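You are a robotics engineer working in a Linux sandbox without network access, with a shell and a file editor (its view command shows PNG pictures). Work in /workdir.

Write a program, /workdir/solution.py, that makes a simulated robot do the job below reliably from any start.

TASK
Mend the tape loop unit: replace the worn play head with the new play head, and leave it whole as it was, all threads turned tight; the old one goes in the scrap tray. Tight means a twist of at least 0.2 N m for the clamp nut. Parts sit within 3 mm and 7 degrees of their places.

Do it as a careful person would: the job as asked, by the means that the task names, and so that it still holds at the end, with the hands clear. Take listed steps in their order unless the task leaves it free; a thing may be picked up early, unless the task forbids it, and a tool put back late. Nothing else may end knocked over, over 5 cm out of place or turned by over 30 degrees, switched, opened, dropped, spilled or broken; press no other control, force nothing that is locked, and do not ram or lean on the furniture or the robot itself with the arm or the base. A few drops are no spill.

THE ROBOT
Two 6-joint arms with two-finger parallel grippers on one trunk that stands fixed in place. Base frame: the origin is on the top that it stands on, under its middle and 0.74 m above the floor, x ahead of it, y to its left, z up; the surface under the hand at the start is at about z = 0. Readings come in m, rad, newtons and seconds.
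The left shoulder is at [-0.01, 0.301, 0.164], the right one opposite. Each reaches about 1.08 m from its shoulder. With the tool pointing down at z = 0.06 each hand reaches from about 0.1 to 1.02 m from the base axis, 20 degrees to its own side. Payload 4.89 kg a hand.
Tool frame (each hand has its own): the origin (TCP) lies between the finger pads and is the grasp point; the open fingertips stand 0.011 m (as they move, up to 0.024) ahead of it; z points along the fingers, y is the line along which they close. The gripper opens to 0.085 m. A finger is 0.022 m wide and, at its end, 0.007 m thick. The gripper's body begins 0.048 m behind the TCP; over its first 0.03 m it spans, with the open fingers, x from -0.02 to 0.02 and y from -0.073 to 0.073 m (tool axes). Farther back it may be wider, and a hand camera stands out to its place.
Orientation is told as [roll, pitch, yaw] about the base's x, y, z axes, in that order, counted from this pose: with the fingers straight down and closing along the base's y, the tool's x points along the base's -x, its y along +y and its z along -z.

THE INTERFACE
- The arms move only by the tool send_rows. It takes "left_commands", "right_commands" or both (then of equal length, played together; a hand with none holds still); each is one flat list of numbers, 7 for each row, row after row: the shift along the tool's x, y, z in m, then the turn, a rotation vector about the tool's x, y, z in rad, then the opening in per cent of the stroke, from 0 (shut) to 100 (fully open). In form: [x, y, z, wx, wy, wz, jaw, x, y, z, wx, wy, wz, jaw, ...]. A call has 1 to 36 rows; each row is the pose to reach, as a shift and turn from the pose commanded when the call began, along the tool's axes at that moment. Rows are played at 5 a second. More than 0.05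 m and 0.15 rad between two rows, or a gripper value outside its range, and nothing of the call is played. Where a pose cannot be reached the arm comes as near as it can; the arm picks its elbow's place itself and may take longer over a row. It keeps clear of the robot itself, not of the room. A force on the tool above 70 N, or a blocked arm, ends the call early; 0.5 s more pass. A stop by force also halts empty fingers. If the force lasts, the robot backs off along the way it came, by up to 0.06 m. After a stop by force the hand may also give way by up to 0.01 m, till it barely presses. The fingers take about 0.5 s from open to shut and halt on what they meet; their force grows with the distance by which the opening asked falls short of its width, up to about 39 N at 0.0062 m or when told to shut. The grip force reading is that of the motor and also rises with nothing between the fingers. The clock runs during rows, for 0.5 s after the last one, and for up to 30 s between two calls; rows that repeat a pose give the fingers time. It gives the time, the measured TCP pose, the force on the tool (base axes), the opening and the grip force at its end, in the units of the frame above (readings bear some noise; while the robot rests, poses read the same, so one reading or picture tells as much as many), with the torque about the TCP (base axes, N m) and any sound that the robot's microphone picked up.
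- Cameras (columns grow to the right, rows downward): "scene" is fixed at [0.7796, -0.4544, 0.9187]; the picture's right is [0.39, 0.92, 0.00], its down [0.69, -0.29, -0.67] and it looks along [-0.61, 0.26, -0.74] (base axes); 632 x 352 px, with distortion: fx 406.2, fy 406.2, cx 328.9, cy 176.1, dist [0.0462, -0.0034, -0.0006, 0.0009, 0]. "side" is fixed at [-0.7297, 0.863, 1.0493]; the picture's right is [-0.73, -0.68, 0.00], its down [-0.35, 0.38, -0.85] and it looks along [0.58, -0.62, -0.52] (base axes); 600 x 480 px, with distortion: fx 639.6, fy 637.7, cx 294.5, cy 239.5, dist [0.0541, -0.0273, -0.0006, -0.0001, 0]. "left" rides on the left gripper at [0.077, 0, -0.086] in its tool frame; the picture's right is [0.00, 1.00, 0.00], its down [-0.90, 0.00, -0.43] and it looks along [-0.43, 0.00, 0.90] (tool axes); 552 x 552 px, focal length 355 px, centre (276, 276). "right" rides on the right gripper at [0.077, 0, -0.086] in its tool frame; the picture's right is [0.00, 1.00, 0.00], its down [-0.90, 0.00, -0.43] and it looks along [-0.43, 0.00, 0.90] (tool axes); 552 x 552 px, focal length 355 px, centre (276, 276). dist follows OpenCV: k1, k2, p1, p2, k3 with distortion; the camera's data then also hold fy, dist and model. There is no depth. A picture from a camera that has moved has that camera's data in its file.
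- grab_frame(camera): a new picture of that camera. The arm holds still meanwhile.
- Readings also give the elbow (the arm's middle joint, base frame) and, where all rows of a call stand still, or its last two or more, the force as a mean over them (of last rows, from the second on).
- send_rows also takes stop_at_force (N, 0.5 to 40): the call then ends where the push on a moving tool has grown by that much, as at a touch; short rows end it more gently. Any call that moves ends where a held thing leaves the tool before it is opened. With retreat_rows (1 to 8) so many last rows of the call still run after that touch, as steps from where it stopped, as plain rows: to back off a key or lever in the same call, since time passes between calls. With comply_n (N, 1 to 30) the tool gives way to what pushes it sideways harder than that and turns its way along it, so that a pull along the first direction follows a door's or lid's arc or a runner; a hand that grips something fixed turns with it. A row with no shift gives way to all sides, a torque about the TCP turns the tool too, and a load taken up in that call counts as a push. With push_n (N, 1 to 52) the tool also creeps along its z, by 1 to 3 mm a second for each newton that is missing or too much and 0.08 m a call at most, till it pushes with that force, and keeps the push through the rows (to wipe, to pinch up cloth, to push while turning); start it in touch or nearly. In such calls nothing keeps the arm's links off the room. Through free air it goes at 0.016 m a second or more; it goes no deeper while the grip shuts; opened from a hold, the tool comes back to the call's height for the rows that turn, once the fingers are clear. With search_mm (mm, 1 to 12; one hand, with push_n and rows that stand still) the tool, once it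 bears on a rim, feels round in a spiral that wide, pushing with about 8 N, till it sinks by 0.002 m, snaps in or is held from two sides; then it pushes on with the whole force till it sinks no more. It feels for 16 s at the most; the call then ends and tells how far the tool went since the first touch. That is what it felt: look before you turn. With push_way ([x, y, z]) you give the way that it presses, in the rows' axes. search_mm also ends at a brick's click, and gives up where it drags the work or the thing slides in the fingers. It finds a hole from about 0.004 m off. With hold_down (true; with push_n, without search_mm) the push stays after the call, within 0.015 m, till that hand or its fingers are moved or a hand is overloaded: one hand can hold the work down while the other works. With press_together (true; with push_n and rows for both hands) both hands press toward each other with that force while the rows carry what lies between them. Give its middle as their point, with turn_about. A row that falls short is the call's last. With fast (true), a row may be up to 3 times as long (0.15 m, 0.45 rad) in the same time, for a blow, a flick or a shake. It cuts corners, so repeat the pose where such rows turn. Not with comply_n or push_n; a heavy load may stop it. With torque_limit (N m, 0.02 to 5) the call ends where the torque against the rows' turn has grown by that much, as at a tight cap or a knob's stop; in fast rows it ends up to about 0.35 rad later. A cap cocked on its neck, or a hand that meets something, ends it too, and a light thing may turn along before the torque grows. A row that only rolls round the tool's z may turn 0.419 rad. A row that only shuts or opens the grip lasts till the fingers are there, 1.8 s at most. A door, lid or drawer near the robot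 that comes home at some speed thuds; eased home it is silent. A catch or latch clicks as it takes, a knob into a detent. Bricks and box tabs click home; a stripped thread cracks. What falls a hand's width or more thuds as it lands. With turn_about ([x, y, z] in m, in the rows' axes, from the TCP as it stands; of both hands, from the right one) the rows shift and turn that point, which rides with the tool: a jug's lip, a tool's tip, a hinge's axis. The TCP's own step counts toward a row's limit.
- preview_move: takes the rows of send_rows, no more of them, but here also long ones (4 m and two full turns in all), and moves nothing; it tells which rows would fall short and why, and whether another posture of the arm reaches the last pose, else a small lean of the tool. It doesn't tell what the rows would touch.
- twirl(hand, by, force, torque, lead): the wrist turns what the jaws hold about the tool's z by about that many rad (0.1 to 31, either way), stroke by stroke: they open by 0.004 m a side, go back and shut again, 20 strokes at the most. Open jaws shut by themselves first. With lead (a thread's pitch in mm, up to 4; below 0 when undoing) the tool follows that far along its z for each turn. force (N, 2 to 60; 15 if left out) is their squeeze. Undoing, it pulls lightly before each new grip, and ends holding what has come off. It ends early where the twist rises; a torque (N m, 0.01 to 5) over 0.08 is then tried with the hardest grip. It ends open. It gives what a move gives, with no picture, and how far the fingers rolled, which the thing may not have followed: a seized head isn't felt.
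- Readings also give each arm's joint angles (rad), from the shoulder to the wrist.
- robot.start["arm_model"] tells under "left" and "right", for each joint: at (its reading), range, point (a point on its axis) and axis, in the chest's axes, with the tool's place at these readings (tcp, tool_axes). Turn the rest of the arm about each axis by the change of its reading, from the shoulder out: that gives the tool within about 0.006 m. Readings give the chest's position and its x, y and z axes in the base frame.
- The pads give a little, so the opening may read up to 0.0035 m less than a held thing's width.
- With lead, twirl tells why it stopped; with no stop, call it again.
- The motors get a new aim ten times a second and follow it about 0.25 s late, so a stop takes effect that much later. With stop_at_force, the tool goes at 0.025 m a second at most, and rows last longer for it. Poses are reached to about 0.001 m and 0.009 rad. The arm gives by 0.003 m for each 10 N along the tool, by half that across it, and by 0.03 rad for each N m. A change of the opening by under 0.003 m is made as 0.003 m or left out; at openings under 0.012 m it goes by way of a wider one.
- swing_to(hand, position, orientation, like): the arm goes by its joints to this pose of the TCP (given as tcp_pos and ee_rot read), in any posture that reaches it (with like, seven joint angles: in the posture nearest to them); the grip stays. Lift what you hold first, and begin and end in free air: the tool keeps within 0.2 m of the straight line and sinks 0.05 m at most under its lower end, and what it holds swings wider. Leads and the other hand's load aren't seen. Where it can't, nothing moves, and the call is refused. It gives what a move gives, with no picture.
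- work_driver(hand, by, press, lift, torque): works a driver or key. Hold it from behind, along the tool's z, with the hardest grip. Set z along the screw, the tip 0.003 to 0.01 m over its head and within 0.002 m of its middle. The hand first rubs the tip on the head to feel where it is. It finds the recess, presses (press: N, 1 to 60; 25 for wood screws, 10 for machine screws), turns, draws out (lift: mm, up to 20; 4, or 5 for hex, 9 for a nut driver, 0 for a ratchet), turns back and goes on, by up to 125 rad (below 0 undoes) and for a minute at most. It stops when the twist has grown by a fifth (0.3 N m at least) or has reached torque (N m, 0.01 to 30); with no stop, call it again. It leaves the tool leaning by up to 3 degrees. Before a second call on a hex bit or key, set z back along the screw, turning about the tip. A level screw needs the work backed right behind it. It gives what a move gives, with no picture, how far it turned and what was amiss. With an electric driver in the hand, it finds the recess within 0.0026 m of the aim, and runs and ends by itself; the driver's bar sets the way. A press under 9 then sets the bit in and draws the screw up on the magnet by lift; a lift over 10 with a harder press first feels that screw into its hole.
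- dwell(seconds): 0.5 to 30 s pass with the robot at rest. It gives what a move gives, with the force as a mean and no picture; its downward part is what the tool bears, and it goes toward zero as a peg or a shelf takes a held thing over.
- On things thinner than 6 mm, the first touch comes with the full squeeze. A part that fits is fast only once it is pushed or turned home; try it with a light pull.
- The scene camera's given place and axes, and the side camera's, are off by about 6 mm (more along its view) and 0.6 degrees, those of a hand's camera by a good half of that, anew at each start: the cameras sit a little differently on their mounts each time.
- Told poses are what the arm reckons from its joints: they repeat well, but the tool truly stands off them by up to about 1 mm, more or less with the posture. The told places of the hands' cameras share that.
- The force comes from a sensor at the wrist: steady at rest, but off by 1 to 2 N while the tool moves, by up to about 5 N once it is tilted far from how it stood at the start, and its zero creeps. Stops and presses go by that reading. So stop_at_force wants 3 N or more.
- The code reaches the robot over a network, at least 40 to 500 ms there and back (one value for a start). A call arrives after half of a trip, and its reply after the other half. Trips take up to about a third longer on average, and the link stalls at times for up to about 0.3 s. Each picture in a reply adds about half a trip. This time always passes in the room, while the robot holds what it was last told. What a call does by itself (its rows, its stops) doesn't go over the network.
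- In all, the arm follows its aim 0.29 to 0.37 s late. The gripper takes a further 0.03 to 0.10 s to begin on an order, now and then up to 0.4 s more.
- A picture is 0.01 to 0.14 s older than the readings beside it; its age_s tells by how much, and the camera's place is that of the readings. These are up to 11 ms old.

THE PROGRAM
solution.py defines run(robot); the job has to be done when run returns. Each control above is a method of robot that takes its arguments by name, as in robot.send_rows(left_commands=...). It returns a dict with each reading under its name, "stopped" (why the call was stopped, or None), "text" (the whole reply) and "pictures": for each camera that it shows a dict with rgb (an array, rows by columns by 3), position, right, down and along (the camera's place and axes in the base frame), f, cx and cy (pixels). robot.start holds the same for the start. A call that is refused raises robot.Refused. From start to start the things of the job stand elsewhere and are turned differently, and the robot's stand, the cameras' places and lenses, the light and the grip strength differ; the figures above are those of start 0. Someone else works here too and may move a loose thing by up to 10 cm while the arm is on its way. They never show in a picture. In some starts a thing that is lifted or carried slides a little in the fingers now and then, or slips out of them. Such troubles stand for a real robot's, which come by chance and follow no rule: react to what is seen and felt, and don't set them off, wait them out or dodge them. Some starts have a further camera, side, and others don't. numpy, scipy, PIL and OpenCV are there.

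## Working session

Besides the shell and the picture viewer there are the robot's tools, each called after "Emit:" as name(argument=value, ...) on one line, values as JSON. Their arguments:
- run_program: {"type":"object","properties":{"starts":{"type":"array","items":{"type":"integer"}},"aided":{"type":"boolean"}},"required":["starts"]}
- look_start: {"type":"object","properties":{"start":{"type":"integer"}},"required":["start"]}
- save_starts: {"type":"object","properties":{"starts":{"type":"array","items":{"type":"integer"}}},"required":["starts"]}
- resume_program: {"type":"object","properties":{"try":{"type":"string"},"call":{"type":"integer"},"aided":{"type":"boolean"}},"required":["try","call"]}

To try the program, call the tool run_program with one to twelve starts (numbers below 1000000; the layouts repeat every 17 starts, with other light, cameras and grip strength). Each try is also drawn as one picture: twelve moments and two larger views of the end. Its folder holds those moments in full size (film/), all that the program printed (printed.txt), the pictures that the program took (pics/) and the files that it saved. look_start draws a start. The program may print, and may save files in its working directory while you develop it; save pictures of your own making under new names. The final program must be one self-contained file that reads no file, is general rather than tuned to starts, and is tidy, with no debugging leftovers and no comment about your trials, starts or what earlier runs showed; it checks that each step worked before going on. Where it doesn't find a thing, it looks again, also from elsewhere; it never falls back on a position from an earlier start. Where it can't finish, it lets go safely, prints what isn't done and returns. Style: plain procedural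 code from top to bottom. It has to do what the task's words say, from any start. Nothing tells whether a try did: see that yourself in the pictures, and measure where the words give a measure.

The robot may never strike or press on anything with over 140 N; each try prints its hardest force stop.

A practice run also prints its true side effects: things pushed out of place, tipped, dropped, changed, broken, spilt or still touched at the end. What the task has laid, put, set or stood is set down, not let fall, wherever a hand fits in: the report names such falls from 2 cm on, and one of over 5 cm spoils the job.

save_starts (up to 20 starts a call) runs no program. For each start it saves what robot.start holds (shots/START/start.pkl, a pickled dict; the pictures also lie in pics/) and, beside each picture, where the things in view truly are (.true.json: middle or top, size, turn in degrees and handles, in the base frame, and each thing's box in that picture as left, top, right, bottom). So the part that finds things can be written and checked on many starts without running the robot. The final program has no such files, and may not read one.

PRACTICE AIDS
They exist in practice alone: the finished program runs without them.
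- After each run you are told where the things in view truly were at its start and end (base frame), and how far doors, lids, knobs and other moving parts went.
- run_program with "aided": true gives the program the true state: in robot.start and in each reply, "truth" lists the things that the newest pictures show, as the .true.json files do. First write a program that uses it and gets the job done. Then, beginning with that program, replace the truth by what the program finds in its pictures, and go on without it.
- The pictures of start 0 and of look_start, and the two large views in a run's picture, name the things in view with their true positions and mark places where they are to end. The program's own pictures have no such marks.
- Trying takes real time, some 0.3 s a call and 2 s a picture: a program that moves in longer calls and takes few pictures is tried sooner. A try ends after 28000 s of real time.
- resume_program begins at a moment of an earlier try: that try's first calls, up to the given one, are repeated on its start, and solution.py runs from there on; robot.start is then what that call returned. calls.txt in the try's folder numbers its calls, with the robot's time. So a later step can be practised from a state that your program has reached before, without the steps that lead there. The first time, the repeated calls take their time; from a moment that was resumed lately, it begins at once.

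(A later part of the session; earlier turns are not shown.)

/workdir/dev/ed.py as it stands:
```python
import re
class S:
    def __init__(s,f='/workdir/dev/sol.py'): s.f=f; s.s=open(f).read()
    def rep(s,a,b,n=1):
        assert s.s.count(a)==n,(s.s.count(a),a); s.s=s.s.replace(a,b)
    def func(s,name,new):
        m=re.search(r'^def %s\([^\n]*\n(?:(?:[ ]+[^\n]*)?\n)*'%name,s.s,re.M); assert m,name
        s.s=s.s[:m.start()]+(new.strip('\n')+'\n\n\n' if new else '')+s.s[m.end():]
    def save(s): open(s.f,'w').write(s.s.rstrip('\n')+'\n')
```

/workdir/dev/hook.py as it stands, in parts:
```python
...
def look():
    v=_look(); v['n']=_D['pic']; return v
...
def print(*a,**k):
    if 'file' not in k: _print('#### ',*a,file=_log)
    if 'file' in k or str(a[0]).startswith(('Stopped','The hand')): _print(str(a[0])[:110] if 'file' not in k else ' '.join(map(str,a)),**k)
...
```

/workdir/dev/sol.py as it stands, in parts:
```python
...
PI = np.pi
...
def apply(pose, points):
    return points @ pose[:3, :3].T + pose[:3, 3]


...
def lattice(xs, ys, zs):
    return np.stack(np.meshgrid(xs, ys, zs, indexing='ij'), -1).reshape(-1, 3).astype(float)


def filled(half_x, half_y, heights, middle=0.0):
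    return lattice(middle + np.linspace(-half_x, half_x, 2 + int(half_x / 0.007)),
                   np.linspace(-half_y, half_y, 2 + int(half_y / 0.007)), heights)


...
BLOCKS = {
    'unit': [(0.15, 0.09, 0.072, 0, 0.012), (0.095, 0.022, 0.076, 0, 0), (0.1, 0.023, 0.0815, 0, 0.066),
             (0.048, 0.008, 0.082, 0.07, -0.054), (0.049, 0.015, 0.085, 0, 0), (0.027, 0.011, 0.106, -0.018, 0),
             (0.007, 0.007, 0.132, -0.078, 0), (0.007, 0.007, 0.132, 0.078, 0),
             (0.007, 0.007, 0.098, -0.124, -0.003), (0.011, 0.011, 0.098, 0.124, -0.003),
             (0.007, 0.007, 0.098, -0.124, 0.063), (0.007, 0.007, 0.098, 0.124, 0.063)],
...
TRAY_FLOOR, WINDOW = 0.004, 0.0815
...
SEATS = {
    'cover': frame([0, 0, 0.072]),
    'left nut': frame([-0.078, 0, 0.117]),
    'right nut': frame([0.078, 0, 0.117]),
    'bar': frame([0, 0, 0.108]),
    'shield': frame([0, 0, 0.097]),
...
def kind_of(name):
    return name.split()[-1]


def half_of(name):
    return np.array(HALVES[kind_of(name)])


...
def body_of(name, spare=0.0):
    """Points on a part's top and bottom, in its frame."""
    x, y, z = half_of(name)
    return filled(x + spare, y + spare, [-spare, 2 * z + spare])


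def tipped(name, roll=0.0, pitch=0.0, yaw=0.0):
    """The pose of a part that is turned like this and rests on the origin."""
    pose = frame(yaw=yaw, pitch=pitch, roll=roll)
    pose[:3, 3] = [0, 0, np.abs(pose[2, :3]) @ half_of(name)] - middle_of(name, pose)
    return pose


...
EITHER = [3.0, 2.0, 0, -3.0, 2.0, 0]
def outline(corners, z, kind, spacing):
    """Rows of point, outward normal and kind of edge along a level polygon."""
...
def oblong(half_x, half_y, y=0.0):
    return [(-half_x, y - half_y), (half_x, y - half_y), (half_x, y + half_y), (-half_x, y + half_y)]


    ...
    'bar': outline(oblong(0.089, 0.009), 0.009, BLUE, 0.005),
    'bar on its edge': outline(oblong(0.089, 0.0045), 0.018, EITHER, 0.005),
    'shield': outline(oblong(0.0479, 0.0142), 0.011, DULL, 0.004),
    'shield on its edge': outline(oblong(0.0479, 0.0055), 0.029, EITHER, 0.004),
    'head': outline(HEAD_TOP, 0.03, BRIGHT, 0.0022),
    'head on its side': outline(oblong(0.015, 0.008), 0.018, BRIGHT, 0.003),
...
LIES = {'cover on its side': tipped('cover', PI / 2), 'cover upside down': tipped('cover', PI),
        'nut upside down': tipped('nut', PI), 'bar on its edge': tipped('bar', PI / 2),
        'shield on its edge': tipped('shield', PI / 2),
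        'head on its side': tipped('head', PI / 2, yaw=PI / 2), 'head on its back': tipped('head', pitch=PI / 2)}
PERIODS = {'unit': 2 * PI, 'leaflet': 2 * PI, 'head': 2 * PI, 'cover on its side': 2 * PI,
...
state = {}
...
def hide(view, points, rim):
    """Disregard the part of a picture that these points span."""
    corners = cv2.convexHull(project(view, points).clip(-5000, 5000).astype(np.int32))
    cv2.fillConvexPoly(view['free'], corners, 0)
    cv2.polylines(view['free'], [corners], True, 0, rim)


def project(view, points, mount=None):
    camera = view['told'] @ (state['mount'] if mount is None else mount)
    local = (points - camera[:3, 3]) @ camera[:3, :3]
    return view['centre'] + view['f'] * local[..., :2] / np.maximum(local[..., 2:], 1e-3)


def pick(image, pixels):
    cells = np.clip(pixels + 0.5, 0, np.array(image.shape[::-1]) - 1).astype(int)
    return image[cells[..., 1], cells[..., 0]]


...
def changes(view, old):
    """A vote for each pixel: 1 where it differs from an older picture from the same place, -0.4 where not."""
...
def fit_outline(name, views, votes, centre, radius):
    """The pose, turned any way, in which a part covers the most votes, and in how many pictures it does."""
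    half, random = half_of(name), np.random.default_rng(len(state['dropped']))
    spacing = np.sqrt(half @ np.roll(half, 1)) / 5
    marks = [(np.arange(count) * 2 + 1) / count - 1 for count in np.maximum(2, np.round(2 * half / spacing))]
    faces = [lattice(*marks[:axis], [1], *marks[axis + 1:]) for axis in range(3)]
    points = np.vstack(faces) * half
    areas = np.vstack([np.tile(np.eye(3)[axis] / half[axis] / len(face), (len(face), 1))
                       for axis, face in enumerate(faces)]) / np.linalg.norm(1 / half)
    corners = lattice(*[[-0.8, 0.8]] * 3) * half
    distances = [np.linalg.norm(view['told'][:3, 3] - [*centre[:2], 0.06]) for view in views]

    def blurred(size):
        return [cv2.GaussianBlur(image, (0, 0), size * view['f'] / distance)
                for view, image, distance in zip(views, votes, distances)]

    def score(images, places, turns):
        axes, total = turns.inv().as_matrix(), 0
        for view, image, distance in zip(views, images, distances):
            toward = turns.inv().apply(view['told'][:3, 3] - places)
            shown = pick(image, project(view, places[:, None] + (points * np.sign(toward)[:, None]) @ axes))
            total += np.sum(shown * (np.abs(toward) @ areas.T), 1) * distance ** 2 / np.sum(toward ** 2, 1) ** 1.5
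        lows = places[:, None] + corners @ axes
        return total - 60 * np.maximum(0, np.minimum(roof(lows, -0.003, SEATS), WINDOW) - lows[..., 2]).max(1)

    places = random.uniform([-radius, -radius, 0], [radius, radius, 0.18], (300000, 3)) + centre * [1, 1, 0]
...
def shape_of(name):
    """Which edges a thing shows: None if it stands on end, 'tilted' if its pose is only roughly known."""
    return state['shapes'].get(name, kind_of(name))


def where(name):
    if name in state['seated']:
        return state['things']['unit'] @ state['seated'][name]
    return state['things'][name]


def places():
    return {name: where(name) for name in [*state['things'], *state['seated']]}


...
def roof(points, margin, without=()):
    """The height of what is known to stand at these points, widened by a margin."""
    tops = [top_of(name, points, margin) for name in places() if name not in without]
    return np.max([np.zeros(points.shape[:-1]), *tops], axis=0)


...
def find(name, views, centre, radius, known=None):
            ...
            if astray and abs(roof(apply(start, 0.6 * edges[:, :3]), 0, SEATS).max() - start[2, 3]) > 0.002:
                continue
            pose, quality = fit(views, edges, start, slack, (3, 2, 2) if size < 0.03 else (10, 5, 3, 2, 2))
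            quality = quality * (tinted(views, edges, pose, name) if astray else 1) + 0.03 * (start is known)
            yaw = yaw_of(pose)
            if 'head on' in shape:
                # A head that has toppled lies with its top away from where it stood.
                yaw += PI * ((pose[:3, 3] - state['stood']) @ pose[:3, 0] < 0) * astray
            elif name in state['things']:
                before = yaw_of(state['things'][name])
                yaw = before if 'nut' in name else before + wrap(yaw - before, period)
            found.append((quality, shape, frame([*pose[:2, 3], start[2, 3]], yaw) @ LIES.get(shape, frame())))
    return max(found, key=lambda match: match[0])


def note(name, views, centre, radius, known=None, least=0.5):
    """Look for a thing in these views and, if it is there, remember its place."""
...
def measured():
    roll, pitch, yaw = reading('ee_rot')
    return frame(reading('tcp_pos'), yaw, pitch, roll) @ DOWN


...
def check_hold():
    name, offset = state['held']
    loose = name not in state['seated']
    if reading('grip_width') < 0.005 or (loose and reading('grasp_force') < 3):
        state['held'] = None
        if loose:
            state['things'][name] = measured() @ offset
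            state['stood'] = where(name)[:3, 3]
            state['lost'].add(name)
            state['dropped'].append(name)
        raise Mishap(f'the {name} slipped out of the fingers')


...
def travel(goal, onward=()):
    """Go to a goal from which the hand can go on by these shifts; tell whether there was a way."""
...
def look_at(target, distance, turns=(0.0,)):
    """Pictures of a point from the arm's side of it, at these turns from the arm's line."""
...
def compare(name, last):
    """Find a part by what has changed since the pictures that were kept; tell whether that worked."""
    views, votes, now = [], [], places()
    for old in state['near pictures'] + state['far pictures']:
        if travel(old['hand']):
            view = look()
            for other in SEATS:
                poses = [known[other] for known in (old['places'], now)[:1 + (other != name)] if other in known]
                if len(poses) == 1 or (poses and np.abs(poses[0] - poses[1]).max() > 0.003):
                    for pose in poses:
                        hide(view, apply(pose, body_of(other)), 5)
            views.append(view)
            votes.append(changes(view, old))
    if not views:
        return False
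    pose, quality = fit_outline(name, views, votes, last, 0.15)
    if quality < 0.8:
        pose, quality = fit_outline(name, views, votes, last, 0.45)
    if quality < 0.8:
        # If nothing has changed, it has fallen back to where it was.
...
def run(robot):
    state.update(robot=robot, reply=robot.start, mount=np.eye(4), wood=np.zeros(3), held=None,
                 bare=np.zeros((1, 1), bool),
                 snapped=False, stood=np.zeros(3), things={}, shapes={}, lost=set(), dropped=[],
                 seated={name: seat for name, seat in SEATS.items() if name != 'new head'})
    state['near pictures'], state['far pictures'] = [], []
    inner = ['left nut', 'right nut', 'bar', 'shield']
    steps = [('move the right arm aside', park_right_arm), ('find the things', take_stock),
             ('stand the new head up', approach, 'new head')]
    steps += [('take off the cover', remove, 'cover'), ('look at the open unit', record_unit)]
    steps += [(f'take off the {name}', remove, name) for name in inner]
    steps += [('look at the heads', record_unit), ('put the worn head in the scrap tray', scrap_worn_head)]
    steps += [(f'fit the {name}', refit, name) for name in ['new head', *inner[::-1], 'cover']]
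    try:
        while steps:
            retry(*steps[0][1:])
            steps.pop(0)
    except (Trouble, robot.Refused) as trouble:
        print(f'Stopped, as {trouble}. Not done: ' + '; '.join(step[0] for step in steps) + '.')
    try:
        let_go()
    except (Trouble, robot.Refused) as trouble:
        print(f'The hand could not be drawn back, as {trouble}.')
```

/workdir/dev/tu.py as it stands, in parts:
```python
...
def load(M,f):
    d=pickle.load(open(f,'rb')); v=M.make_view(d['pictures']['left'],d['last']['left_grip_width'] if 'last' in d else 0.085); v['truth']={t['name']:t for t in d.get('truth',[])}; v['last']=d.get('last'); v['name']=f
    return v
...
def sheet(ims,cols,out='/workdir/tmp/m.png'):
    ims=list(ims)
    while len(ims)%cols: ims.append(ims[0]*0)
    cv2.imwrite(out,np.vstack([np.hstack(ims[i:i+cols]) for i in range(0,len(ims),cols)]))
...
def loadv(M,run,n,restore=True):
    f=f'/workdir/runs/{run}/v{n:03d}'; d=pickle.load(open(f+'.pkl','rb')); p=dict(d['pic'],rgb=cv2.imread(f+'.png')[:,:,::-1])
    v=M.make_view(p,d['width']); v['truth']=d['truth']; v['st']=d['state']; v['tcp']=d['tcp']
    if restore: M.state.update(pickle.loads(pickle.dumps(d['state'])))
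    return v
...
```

```bash
cd /workdir/dev; cat hook.py; cat mk.sh; cat drop.py; cat res.py; cat sum.sh lg.sh; cat t14.py; cat tu.py
```

```text
# ======================= DEV HOOK (not part of the final program)
import pickle as _pk, sys as _sys, time as _time, traceback as _tb
_log=open('log.txt','w',buffering=1)
def L(*a): print(*a,file=_log)
_D={'n':0,'pic':0,'truth':{},'t':0}
def _r(x,k=1000,d=1): return np.round(np.array(x,float)*k,d).tolist()
_TN={'cover':'head cover','left nut':'clamp nut','right nut':'clamp nut','bar':'clamp bar','shield':'head shield','worn head':'worn play head','new head':'new play head','unit':'tape loop unit','tray':'scrap tray','pad':'spare head pad','leaflet':'echo leaflet'}
def _true(name,near):
    c=[t for t in _D.get('now',[]) if t['name']==_TN[name]]
    return min(c,key=lambda t:np.linalg.norm(np.array(t['centre'])-near)) if c else None
class _Proxy:
    def __init__(s,r): s.r=r; s.start=r.start; s.Refused=r.Refused
    def __getattr__(s,name):
        def call(**kw):
            _D['n']+=1
            who='<'.join([f.name for f in _tb.extract_stack()[-8:-1][::-1] if f.name not in('play','wrapped','retry','run','_run','<module>','call','main')][:3])
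            try: rep=getattr(s.r,name)(**kw)
            except s.r.Refused as e: L(_D['n'],who,'REFUSED',str(e)[:200]); raise
            if name=='preview_move':
                if 'every row' not in rep['text']: L(_D['n'],'preview:',rep['text'].replace('\n',' ')[27:100])
                return rep
            if 'truth' in rep:
                _D['now']=rep['truth']; held=state.get('held'); cnt={}
                for t in rep['truth']:
                    if 'centre' not in t or 'lead' in t['name'] and 'board' not in t['name'] or 'plug' in t['name']: continue
                    k=t['name']
                    if k=='clamp nut':
                        old=_D.get('nuts',[])
                        if len(old)==2 and not(held and 'nut' in held[0]) and min(np.linalg.norm(np.array(o)-t['centre']) for o in old)>.0035: L('   !!MOVED nut',old,'->',t['centre'],t.get('tilt'))
                        continue
                    o=_D['truth'].get(k)
                    if held and _TN[held[0]]==k: _D['truth'][k]=t; continue
                    if o is None: _D['truth'][k]=t
                    elif np.linalg.norm(np.array(o['centre'])-t['centre'])>.0035 or abs(o.get('tilt',0)-t.get('tilt',0))>5:
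                        L('   !!MOVED',k,o['centre'],o.get('yaw'),o.get('tilt'),'->',t['centre'],t.get('yaw'),t.get('tilt')); _D['truth'][k]=t
                _D['nuts']=[t['centre'] for t in rep['truth'] if t['name']=='clamp nut']
            if name=='grab_frame':
                _D['pic']+=1; p=dict(rep['pictures'][kw['camera']]); img=p.pop('rgb')
                cv2.imwrite('v%03d.png'%_D['pic'],img[:,:,::-1])
                _pk.dump(dict(pic=p,truth=rep.get('truth',[]),width=float(reading('grip_width')),tcp=measured(),state={k:v for k,v in state.items() if k not in('robot','reply','near pictures','far pictures')},refs={k:[(v.get('n'),v['places'],v['hand']) for v in state.get(k,[])] for k in('near pictures','far pictures')},hand=here()),open('v%03d.pkl'%_D['pic'],'wb'))
                L(_D['n'],who,'PIC',_D['pic']); return rep
            sd=state.get('side','left'); n=len(kw.get(sd+'_commands',[]))//7
            opt={k:v for k,v in kw.items() if 'commands' not in k}
            ex=[l for l in rep['text'].split('\n') if not l.startswith(('left_','right_','time','chest','left joints','right joints','head pan','truth'))]
            ih=''
            if state.get('held'):
                nm,off=state['held']; ro,pi,ya=rep['left_ee_rot']; T=frame(rep['left_tcp_pos'],ya,pi,ro)@DOWN
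                c=apply(T@off,half_of(nm)*[0,0,1]); t=_true(nm,c)
                if t: ih='IH %s y%.0f t%s'%(_r((np.array(t['centre'])-c)@T[:3,:3],d=0),np.degrees(wrap(np.radians(t['yaw'])-yaw_of(T@off),PI/2)) if 'nut' not in nm else 0,t['tilt'])
            L(_D['n'],'t%.0f'%rep['time'],who,n,opt or '',_r(rep[sd+'_tcp_pos']),_r(rep[sd+'_ee_rot'][1:],1,2),'F',rep[sd+'_force'],'T',rep[sd+'_ft_torque'][2],'w',_r(rep[sd+'_grip_width']),ih,' '.join(ex)[:200])
            return rep
        return call
_find=find
def find(name,views,centre,radius,known=None):
    t0=_time.process_time(); q,shape,pose=_find(name,views,centre,radius,known)
    c=middle_of(name,pose) if name in SEATS else apply(pose,np.array([0,.012 if name=='unit' else 0,0])); t=_true(name,c)
    L('   FIND',name,'r',radius,'q %.2f'%q,shape,_r(pose[:3,3]),'%.1f'%np.degrees(yaw_of(pose)),('ERR %s %.1f tilt %s'%(_r(c[:2]-t['centre'][:2]),np.degrees(wrap(yaw_of(pose)-np.radians(t['yaw']),PI/2)),t['tilt'])) if t else '','%.1fs'%(_time.process_time()-t0))
    return q,shape,pose
_fit=fit
def fit(views,edges,start,slack,reaches=(5,3,2,2),mount_slack=0.0):
    r=_fit(views,edges,start,slack,reaches,mount_slack)
    if _tb.extract_stack()[-2].name not in('find','<listcomp>') and not(len(edges)<80 and state['held']): L('   FIT',_tb.extract_stack()[-2].name,'q %.2f'%r[1],_r(to_twist(between(start,r[0]))))
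    return r
_look=look
def look():
    v=_look(); v['n']=_D['pic']; return v
_fo=fit_outline
def fit_outline(name,views,votes,centre,radius):
    t0=_time.process_time(); pose,q=_fo(name,views,votes,centre,radius); c=middle_of(name,pose); t=_true(name,c)
    L('   OUTLINE',name,'r',radius,'q %.2f'%q,_r(c,d=0),'tilt %.0f'%np.degrees(np.arccos(abs(pose[2,2]))),('ERR %s tilt %s'%(_r(c-t['centre'],d=0),t['tilt'])) if t else '','%.1fs'%(_time.process_time()-t0))
    return pose,q
_retry=retry
def retry(step,*a,**k):
    L('==== STEP',step.__name__,*a,'t',state['reply']['time']); return _retry(step,*a,**k)
_print=print
def print(*a,**k):
    if 'file' not in k: _print('#### ',*a,file=_log)
    if 'file' in k or str(a[0]).startswith(('Stopped','The hand')): _print(str(a[0])[:110] if 'file' not in k else ' '.join(map(str,a)),**k)
_run=run
def run(robot):
    try: _run(_Proxy(robot))
    except Exception: L(_tb.format_exc()); raise
    L('==== END t',state['reply']['time'],'mount',_r(to_twist(state['mount'])))
#!/bin/sh
cd /workdir; cat dev/sol.py dev/hook.py $@ > solution.py; python3 -m py_compile solution.py

# ---- emulated drops (dev only)
_rng=np.random.default_rng()
_DR={'plan':None}
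_rows_for=rows_for
def _over_unit(hand,m=0.02):
    p=between(state['things']['unit'],hand_pose(hand))[:3,3]
    return abs(p[0])<.15+m and -.078-m<p[1]<.102+m
_play=play
def play(hands,**options):
    pl=_DR['plan']
    if pl and state['held'] and state['held'][0]==pl[0] and pl[0] not in state['seated'] and not options and len(hands)>1:
        k=pl[1](hands)
        if k is not None:
            _DR['plan']=None; L('   DROP',pl[0],'at',_r(between(state['things']['unit'],hand_pose(hands[k]))[:3,3],d=0))
            lo=max(0,k-30)
            if lo: _play(hands[:lo])
            part=hands[lo:k+3]; part+= [part[-1]]*2
            cmd=_rows_for(part); rows=np.array(cmd['left_commands']).reshape(-1,7); rows[k-lo:,6]+=9
            state['reply']=state['robot'].send_rows(left_commands=rows.ravel().tolist()); state['aim']=measured()
            state['opening']=0.0; _play([here()]); return
    return _play(hands,**options)
def drop_at_lift(z0):
    def f(hands):
        ks=[k for k,h in enumerate(hands) if h[2]>z0()+0.036]
        return ks[0] if ks else None
    return f
def drop_on_way(sel):
    def f(hands):
        if np.ptp(np.array(hands)[:,:2],axis=0).max()<0.03: return None
        ks=[k for k,h in enumerate(hands) if sel(h)]
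        return int(_rng.choice(ks)) if ks else None
    return f
_grasp=grasp
def grasp(name,grip):
    _grasp(name,grip); _DR['z0']=measured()[2,3]
# res.py run pic codefile : solution.py that restores the state saved with that picture and runs body() from codefile
import sys,pickle,base64,zlib,re,subprocess
run,n,code=sys.argv[1].replace('_','_start'),int(sys.argv[2]),sys.argv[3]
d=pickle.load(open(f'/workdir/runs/{run}/v{n:03d}.pkl','rb'))
call=[l.split()[0] for l in open(f'/workdir/runs/{run}/log.txt') if re.search(r'PIC %d$'%n,l)][0]
blob=base64.b64encode(zlib.compress(pickle.dumps(d['state']))).decode()
open('/workdir/tmp/x.py','w').write(f'''
import base64,zlib
def _run(robot):
    state.update(_pk.loads(zlib.decompress(base64.b64decode("{blob}"))),robot=robot)
    _D['n']={call}; _D['pic']={n}
    state['reply']=robot.dwell(seconds=0.5)
    body()
'''+open(code).read())
subprocess.run(['sh','/workdir/dev/mk.sh','/workdir/tmp/x.py']); print('resume',run,'call',call)
#!/bin/sh
# sum.sh runnumber
for d in /workdir/runs/$1_start*; do echo "--- $(basename $d) $(grep '==== END' $d/log.txt | cut -c10-18)"; grep -E "####|MOVED|thud|crack" $d/log.txt | sed -e 's/Trying again, as//' -e 's/, / /g' -e 's/ F \[.*heard/ heard/' | cut -c1-${2:-120} | uniq -c | head -${3:-8}; done
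#!/bin/sh
# lg.sh dir from-regex nlines width
d=$(echo $1 | sed 's/_\([0-9]\)/_start\1/')
awk -v pat="$2" '$0~pat{on=1} on' /workdir/runs/$d/log.txt | grep -v "wind_back\|line_up\|look<\|preview:\|unscrew\|screw_on" | sed -e 's/stopped in row \([0-9]*\) (left hand): the force on the tool ch.*/STOP/;s/stopped in row \([0-9]*\) (left hand): //;s/, / /g;s/stop_at_force/saf/;s/move<//;s/\.0\b//g;s/the left tool went since the first touch//;s/ T [-0-9.]*//;s/set_opening/so/' -e "s/'//g" | cut -c1-${4:-150} | head -${3:-30}
from tu import *
import sol as M
from sol import *
T=pickle.load(open('../tmp/trials.pkl','rb'))
TN={'cover':'head cover','nut':'clamp nut','bar':'clamp bar','shield':'head shield','head':'worn play head'}
CORN=lattice([-1,1],[-1,1],[-1,1]); ims=[]
for i in map(int,sys.argv[1:]):
    t=T[i]; name=t['name']; kind=kind_of(name); half=half_of(name)
    refs=[loadv(M,t['run'],a) for a in t['ref']]; old=where(name).copy()
    vs=[loadv(M,t['run'],b) for b in t['after']]; cl=[loadv(M,t['run'],b) for b in t['close']]; state['dropped']=[]; state['shapes']={}
    t0=time.time()
    for v in vs: hide(v,apply(old,body_of(name)),5)
    votes=[changes(v,r) for v,r in zip(vs,refs)]
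    pose,q=fit_outline(name,vs,votes,state['stood'],.15); c=middle_of(name,pose); t1=time.time()
    tr=[x for v in vs+cl for x in v['truth'] if x['name']==TN[kind]]
    tr=min(tr,key=lambda x:np.linalg.norm(x['centre']-c)) if tr else None
    f=''
    if cl:
        q2,sh,p2=find(name,cl,c,.02); f='| %.2f %s %s'%(q2,sh,((middle_of(name,p2)-tr['centre'])*1000).round() if q2>0 else '')
        q2,sh,p2=find(name,cl[:2],c,.13); f+=' | %.2f %s %.0f'%(q2,sh[-7:],np.linalg.norm(middle_of(name,p2)-tr['centre'])*1000)
    print(i,kind,'q %.2f'%q,'tilt %.0f'%np.degrees(np.arccos(abs(pose[2,2]))),tr and ((c-tr['centre'])*1000).round(),tr and tr['tilt'],f,'%.0f/%.0fs'%(t1-t0,time.time()-t1))
import sys,pickle,time,glob,os; sys.path.insert(0,'/workdir/dev')
import numpy as np, cv2
np.set_printoptions(precision=2,suppress=True,linewidth=200)
def load(M,f):
    d=pickle.load(open(f,'rb')); v=M.make_view(d['pictures']['left'],d['last']['left_grip_width'] if 'last' in d else 0.085); v['truth']={t['name']:t for t in d.get('truth',[])}; v['last']=d.get('last'); v['name']=f
    return v
def crop(M,v,edges,T,half,size=300,text=''):
    c=M.apply(T,edges[:,:3].mean(0)); uv=M.project(v,c); d=np.linalg.norm(c-v['told'][:3,3]); s=size/(2*half*v['f']/d)
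    A=np.array([[-s,0,size/2+s*uv[0]],[0,-s,size/2+s*uv[1]]])
    im=cv2.warpAffine(v['rgb'][:,:,::-1],A,(size,size),flags=cv2.INTER_CUBIC); im=np.ascontiguousarray((255*np.clip(im/max(np.percentile(im,99.5),1),0,1)**.7).astype(np.uint8))
    t=M.trace(v,edges,T,2)
    for i,p in enumerate(M.project(v,M.apply(T,edges[:,:3]))@A[:,:2].T+A[:,2]):
        if np.abs(p).max()<1e4: cv2.circle(im,(int(p[0]),int(p[1])),1,(0,255,0) if t['weights'][i]>.3 and abs(t['offsets'][i])<1.2 else (0,0,255) if t['seen'][i] else (255,0,0),-1)
    cv2.putText(im,text,(3,14),0,.45,(255,255,0),1)
    return im
def sheet(ims,cols,out='/workdir/tmp/m.png'):
    ims=list(ims)
    while len(ims)%cols: ims.append(ims[0]*0)
    cv2.imwrite(out,np.vstack([np.hstack(ims[i:i+cols]) for i in range(0,len(ims),cols)]))
def rundir(s): return f'/workdir/runs/{"008" if s in (2,3,8,11) else "013"}_start{s}'
def loadv(M,run,n,restore=True):
    f=f'/workdir/runs/{run}/v{n:03d}'; d=pickle.load(open(f+'.pkl','rb')); p=dict(d['pic'],rgb=cv2.imread(f+'.png')[:,:,::-1])
    v=M.make_view(p,d['width']); v['truth']=d['truth']; v['st']=d['state']; v['tcp']=d['tcp']
    if restore: M.state.update(pickle.loads(pickle.dumps(d['state'])))
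    return v
def full(M,v,edges,T,size=552,text=''):
    im=np.ascontiguousarray((255*(v['rgb'][::-1,::-1,::-1]/255)**.7).astype(np.uint8)); im=cv2.resize(im,(size,size),interpolation=cv2.INTER_CUBIC); k=size/552
    t=M.trace(v,edges,T,2)
    for i,p in enumerate((551.5-M.project(v,M.apply(T,edges[:,:3])))*k):
        if np.abs(p).max()<1e4: cv2.circle(im,(int(p[0]),int(p[1])),1,(0,255,0) if t['weights'][i]>.3 and abs(t['offsets'][i])<1.2 else (0,0,255) if t['seen'][i] else (255,0,0),-1)
    cv2.putText(im,text,(3,14),0,.45,(255,255,0),1)
    return im
```

```bash
cd /workdir/dev; cat > e14.py <<'EOF'
from ed import *
s=S()
s.rep("""        return total - 60 * np.maximum(0, np.minimum(roof(lows, -0.003, SEATS), WINDOW) - lows[..., 2]).max(1)
""","""        sunk = np.maximum(0, np.minimum(roof(lows, -0.003, SEATS), WINDOW) - lows[..., 2]).max(1)
        return (total - 60 * sunk) * (places[:, 2] < 0.18)
""")
s.save()
EOF
python3 e14.py; python3 - <<'EOF'
import pickle
T=pickle.load(open('/workdir/tmp/trials.pkl','rb'))
print(len(T)); print([(i,t['name'],t['run'][-2:]) for i,t in enumerate(T)])
EOF
```

```text
51
[(0, 'left nut', 't0'), (1, 'right nut', 't0'), (2, 'shield', 't0'), (3, 'worn head', 't0'), (4, 'cover', 't0'), (5, 'left nut', '10'), (6, 'right nut', '10'), (7, 'bar', '10'), (8, 'shield', '10'), (9, 'worn head', '10'), (10, 'cover', '10'), (11, 'left nut', '12'), (12, 'right nut', '12'), (13, 'bar', '12'), (14, 'shield', '12'), (15, 'worn head', '12'), (16, 'cover', '12'), (17, 'left nut', '13'), (18, 'right nut', '13'), (19, 'shield', '13'), (20, 'worn head', '13'), (21, 'cover', '13'), (22, 'left nut', '14'), (23, 'right nut', '14'), (24, 'shield', '14'), (25, 'cover', '14'), (26, 'left nut', 't4'), (27, 'right nut', 't4'), (28, 'bar', 't4'), (29, 'worn head',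 't4'), (30, 'cover', 't4'), (31, 'left nut', 't6'), (32, 'right nut', 't6'), (33, 'shield', 't6'), (34, 'cover', 't6'), (35, 'left nut', 't7'), (36, 'right nut', 't7'), (37, 'bar', 't7'), (38, 'shield', 't7'), (39, 'worn head', 't7'), (40, 'cover', 't7'), (41, 'left nut', 't8'), (42, 'right nut', 't8'), (43, 'bar', 't8'), (44, 'shield', 't8'), (45, 'cover', 't8'), (46, 'left nut', 't9'), (47, 'right nut', 't9'), (48, 'bar', 't9'), (49, 'shield', 't9'), (50, 'cover', 't9')]
```

```bash
cd /workdir/dev; python3 t14.py 4 10 16 21 25 30 34 40 45 50
```

```text
4 cover q 2.83 tilt 40 [-0. -1.  9.] 26 | 0.09 cover upside down [ 8. -9. -2.] | 0.65 cover 57 1/1s
10 cover q 2.08 tilt 76 [-29. -17. 154.] 90 | 0.28 cover [-26. -17.   6.] | 0.53 ts side 0 1/2s
16 cover q 1.80 tilt 89 [-16. -41. 145.] 90 | 0.12 cover upside down [  1. -26.  -3.] | 0.35 ts side 11 1/2s
21 cover q 1.67 tilt 81 [-20. -50. 130.] 158 | 0.09 cover upside down [-41. -63. -18.] | 0.10 de down 61 1/2s
25 cover q 1.04 tilt 89 [-30. -76. 147.] 180 | 0.37 cover [-32. -54.  -1.] | 0.49 de down 1 1/2s
30 cover q 1.19 tilt 66 [-17. -19. 138.] 167 | 0.12 cover [-35. -39.  64.] | 0.16 cover 92 1/2s
34 cover q 1.70 tilt 83 [-21. -41. 139.] 155 | 0.00 cover  | 0.19 cover 67 1/1s
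40 cover q 1.94 tilt 62 [-21.  -6. 147.] 180 | 0.34 cover upside down [-0.  2. -1.] | 0.40 de down 1 1/2s
45 cover q 3.36 tilt 75 None None  1/0s
50 cover q 0.28 tilt 69 None None  1/0s
```

```bash
cd /workdir/dev; cat > e15.py <<'EOF'
from ed import *
s=S()
s.rep("""        sunk = np.maximum(0, np.minimum(roof(lows, -0.003, SEATS), WINDOW) - lows[..., 2]).max(1)
        return (total - 60 * sunk) * (places[:, 2] < 0.18)
""","""        sunk = (np.minimum(roof(lows, -0.003, SEATS), WINDOW) - lows[..., 2]).max(1)
        afloat = (lows[..., 2] - roof(lows, 0.005, [name])).min(1) - 0.3 * half.min() - 0.003
        return total - 60 * np.maximum(0, sunk) - 40 * np.maximum(0, afloat)
""")
s.rep("corners = lattice(*[[-0.8, 0.8]] * 3) * half","corners = lattice(np.linspace(-0.9, 0.9, 2 + int(half[0] / 0.03)), [-0.8, 0.8], [-0.8, 0.8]) * half")
s.save()
EOF
python3 e15.py; python3 t14.py 4 10 16 21 25 30 34 40 45 50
```

```text
4 cover q 3.35 tilt 87 [  6. -57. 113.] 26 | 0.57 cover [ -3. -36.  -2.] | 0.66 cover 57 2/1s
10 cover q 2.05 tilt 78 [-33. -14. 153.] 90 | 0.25 cover [-26.  -6.   7.] | 0.53 ts side 0 2/2s
16 cover q 1.69 tilt 83 [-19. -45. 138.] 90 | 0.00 cover  | 0.35 ts side 11 2/1s
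21 cover q 1.47 tilt 89 [-22. -46. 118.] 158 | 0.10 cover [-35. -27. -18.] | 0.09 ts side 75 2/2s
25 cover q 0.93 tilt 88 [-34. -73. 139.] 180 | 0.24 cover [-40. -50.  -1.] | 0.48 de down 1 1/2s
30 cover q 1.16 tilt 63 [-14. -15. 127.] 167 | 0.06 cover [ -3. -33.  -8.] | 0.19 cover 110 2/2s
34 cover q 1.64 tilt 77 [-25. -40. 134.] 155 | 0.06 cover [-41. -21.  64.] | 0.18 cover 79 2/2s
40 cover q 1.86 tilt 78 [-21.  -4. 141.] 180 | 0.24 cover upside down [-1.  6. -1.] | 0.40 de down 1 2/2s
45 cover q 3.68 tilt 88 None None  2/0s
50 cover q 0.14 tilt 78 None None  1/0s
```

```bash
cd /workdir/dev; cat > t15.py <<'EOF'
from tu import *
import sol as M
from sol import *
T=pickle.load(open('../tmp/trials.pkl','rb')); ims=[]
for i in map(int,sys.argv[1:]):
    t=T[i]; name=t['name']; kind=kind_of(name); half=half_of(name)
    refs=[loadv(M,t['run'],a) for a in t['ref']]; old=where(name).copy()
    vs=[loadv(M,t['run'],b) for b in t['after']]; state['dropped']=[]; state['shapes']={}
    for v in vs: hide(v,apply(old,body_of(name)),5)
    votes=[changes(v,r) for v,r in zip(vs,refs)]
    pose,q=fit_outline(name,vs,votes,state['stood'],.15)
    for v,w in list(zip(vs,votes))[:4]:
        im=np.ascontiguousarray((255*(v['rgb'][:,:,::-1]/255)**.7).astype(np.uint8))
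        cs,_=cv2.findContours((w>.3).astype(np.uint8),cv2.RETR_LIST,cv2.CHAIN_APPROX_SIMPLE); cv2.drawContours(im,cs,-1,(0,255,0),1)
        cv2.polylines(im,[cv2.convexHull(project(v,apply(pose,body_of(name))).clip(-3000,3000).astype(np.int32))],True,(0,0,255),2)
        ims.append(cv2.resize(im[::-1,::-1],(300,300),interpolation=cv2.INTER_AREA))
sheet(ims,4)
EOF
python3 t15.py 4 10 25 30
```

```text
(no output)
```

View /workdir/tmp/m.png

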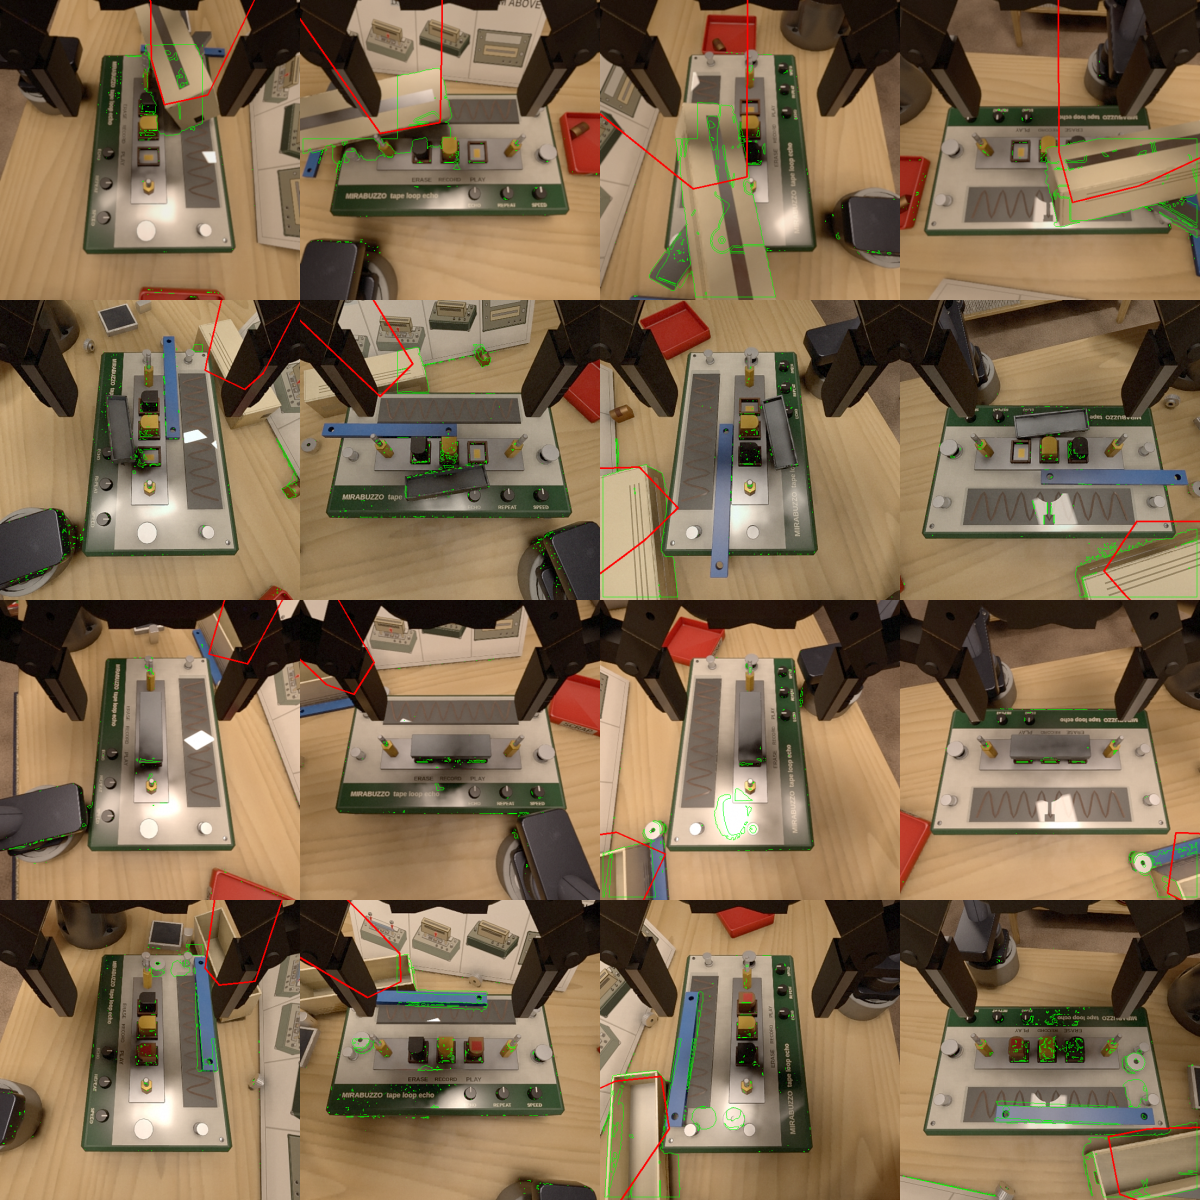

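```bash
cd /workdir/dev; cat > e16.py <<'EOF'
from ed import *
s=S()
s.rep("""            shown = pick(image, project(view, places[:, None] + (points * np.sign(toward)[:, None]) @ axes))
            total += np.sum(shown * (np.abs(toward) @ areas.T), 1) * distance ** 2 / np.sum(toward ** 2, 1) ** 1.5
""","""            facing = points * np.sign(toward)[:, None]
            rays = toward[:, None] - facing
            sizes = np.sum(np.abs(rays) * areas, 2) * distance ** 2 / np.sum(rays ** 2, 2) ** 1.5
            total += np.sum(sizes * pick(image, project(view, places[:, None] + facing @ axes)), 1)
""")
s.save()
EOF
python3 e16.py; python3 t14.py 4 10 16 21 25 30 34 40 45 50
```

```text
4 cover q 3.21 tilt 80 [-4. -2. 27.] 26 | 0.09 cover upside down [ 8. -9. -2.] | 0.68 cover 55 2/1s
10 cover q 139.51 tilt 75 [-116.   10.  272.] 90 | 0.00 cover  | 0.53 ts side 0 2/1s
16 cover q 1.80 tilt 78 [-36. -40. 157.] 90 | 0.05 cover [-49. -22.  69.] | 0.34 ts side 11 2/2s
21 cover q 1.59 tilt 81 [-49. -54. 142.] 158 | 0.09 cover upside down [-52. -32. -18.] | 0.10 de down 61 2/2s
25 cover q 0.96 tilt 83 [-32. -74. 136.] 180 | 0.21 cover [-40. -61.  -1.] | 0.50 de down 1 2/2s
30 cover q 1.27 tilt 62 [-43. -26. 133.] 167 | 0.12 cover [-35. -39.  64.] | 0.18 cover 102 2/2s
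34 cover q 1.84 tilt 86 [-58. -41. 159.] 155 | 0.18 cover [-57. -54.  64.] | 0.18 cover 85 2/2s
40 cover q 4120.89 tilt 81 [-26. -87. 203.] 180 | 0.28 cover [-44. -79.  72.] | 0.40 de down 1 2/2s
45 cover q 3.67 tilt 65 None None  2/0s
50 cover q 0.14 tilt 64 None None  1/0s
```

```bash
cd /workdir/dev; cat > e17.py <<'EOF'
from ed import *
s=S()
s.rep("""        return total - 60 * np.maximum(0, sunk) - 40 * np.maximum(0, afloat)
""","""        likely = (np.ptp(lows[..., 2], axis=1) < 0.14) & (lows[..., 2].max(1) < 0.2)
        return total * likely - 60 * np.maximum(0, sunk) - 40 * np.maximum(0, afloat)
""")
s.save()
EOF
python3 e17.py; python3 t14.py 4 10 16 21 25 30 34 40 45 50; python3 t15.py 4 10 21 30
```

```text
4 cover q 3.19 tilt 80 [-5.  3. 28.] 26 | 0.00 cover  | 0.66 cover 57 2/1s
10 cover q 1.67 tilt 90 [-26.  -1. 114.] 90 | 0.23 cover [-17.  -2.   7.] | 0.53 ts side 0 2/2s
16 cover q 1.27 tilt 87 [-21.  -8. 103.] 90 | 0.17 cover on its side [ 0.  4. -9.] | 0.35 ts side 11 2/2s
21 cover q 1.14 tilt 88 [ 38. -55.  96.] 158 | 0.23 cover [ 50. -65. -18.] | 0.13 de down 61 2/2s
25 cover q 0.77 tilt 88 [ 10. -89. 132.] 180 | 0.24 cover upside down [  0. -71.  -1.] | 0.48 de down 1 2/2s
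30 cover q 1.21 tilt 27 [-28.  -7.  90.] 167 | 0.07 cover [-26. -12.  64.] | 0.19 cover 101 2/2s
34 cover q 1.32 tilt 89 [-24. -13.  96.] 155 | 0.08 cover [-35.   3.  -8.] | 0.16 cover 74 2/2s
40 cover q 1.67 tilt 85 [-23.   8. 103.] 180 | 0.27 cover upside down [-0.  1. -1.] | 0.40 de down 1 2/2s
45 cover q 3.68 tilt 65 None None  3/0s
50 cover q 0.12 tilt 31 None None  2/0s
```

View /workdir/tmp/m.png

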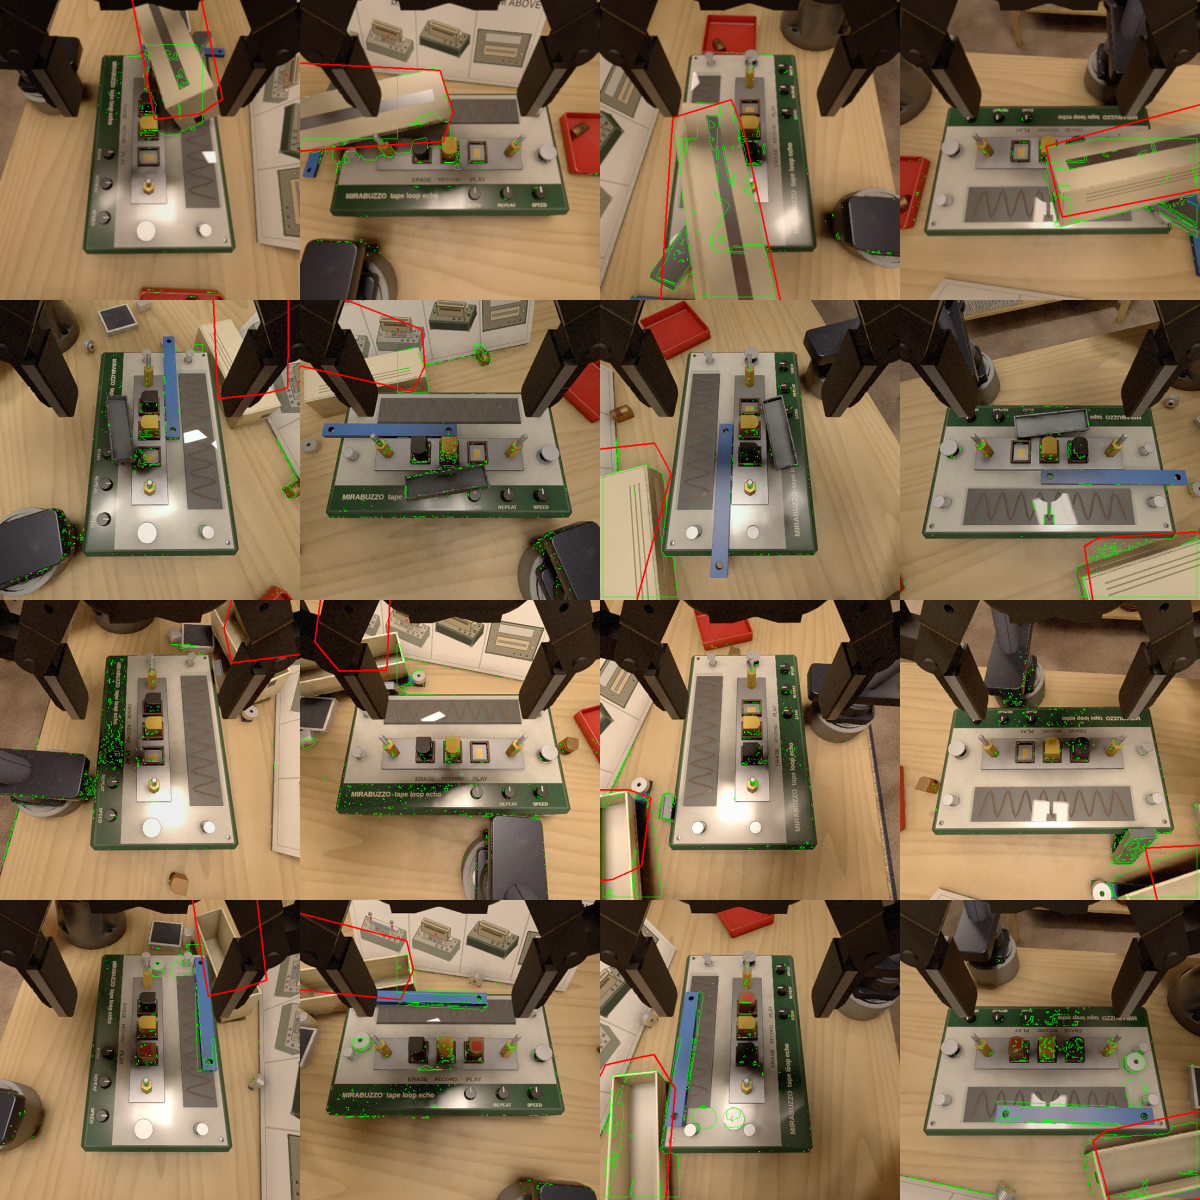

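```bash
cd /workdir/dev; cat > e18.py <<'EOF'
from ed import *
s=S()
s.rep("""    'bar on its edge': outline(oblong(0.089, 0.0045), 0.018, EITHER, 0.005),
""","")
s.rep("""    'shield on its edge': outline(oblong(0.0479, 0.0055), 0.029, EITHER, 0.004),
""","")
s.rep("""        'nut upside down': tipped('nut', PI), 'bar on its edge': tipped('bar', PI / 2),
        'shield on its edge': tipped('shield', PI / 2),
""","""        'nut upside down': tipped('nut', PI),
""")
s.rep("half, random = half_of(name), np.random.default_rng(len(state['dropped']))","half, random = half_of(name), state['random']")
s.rep("""            state['things'][name] = measured() @ offset
""","""            state['things'][name], state['shapes'][name] = measured() @ offset, 'tilted'
""")
s.rep("""            state['dropped'].append(name)
""","")
s.rep("lost=set(), dropped=[],","lost=set(), random=np.random.default_rng(0),")
s.rep("""    elif name in state['things']:
        views = look_at(last, 0.25, (0, 0.7))
        found = (note(name, views, last, 0.13, least=0.75) or (name in SEATS and compare(name, last))
""","""    elif shape_of(name) == 'tilted' and compare(name, last):
        found = True
    elif name in state['things']:
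        views = look_at(last, 0.25, (0, 0.7))
        found = (note(name, views, last, 0.13, least=0.65) or (name in SEATS and compare(name, last))
""")
s.rep("""    views, votes, now = [], [], places()
    for old in state['near pictures'] + state['far pictures']:
        if travel(old['hand']):
            view = look()
            for other in SEATS:
""","""    views, votes, now = [], [], places()
    for old in state['near pictures'] + state['far pictures']:
        if travel(old['hand']):
            view = look()
            for other in [*SEATS, 'tray', 'pad', 'unit']:
""")
s.rep("""                        hide(view, apply(pose, body_of(other)), 5)
""","""                        x, y, height = BLOCKS[kind_of(other)][0][:3]
                        hide(view, apply(pose, filled(x, y, [0, max(height, 0.022 * (other == 'tray'))])), 5)
""")
s.save()
EOF
python3 e18.py; sed -i "s/state\['dropped'\]=\[\]/state['random']=np.random.default_rng(0)/" t14.py t15.py; cd ..; sh dev/mk.sh; echo ok
```

```text
ok
```

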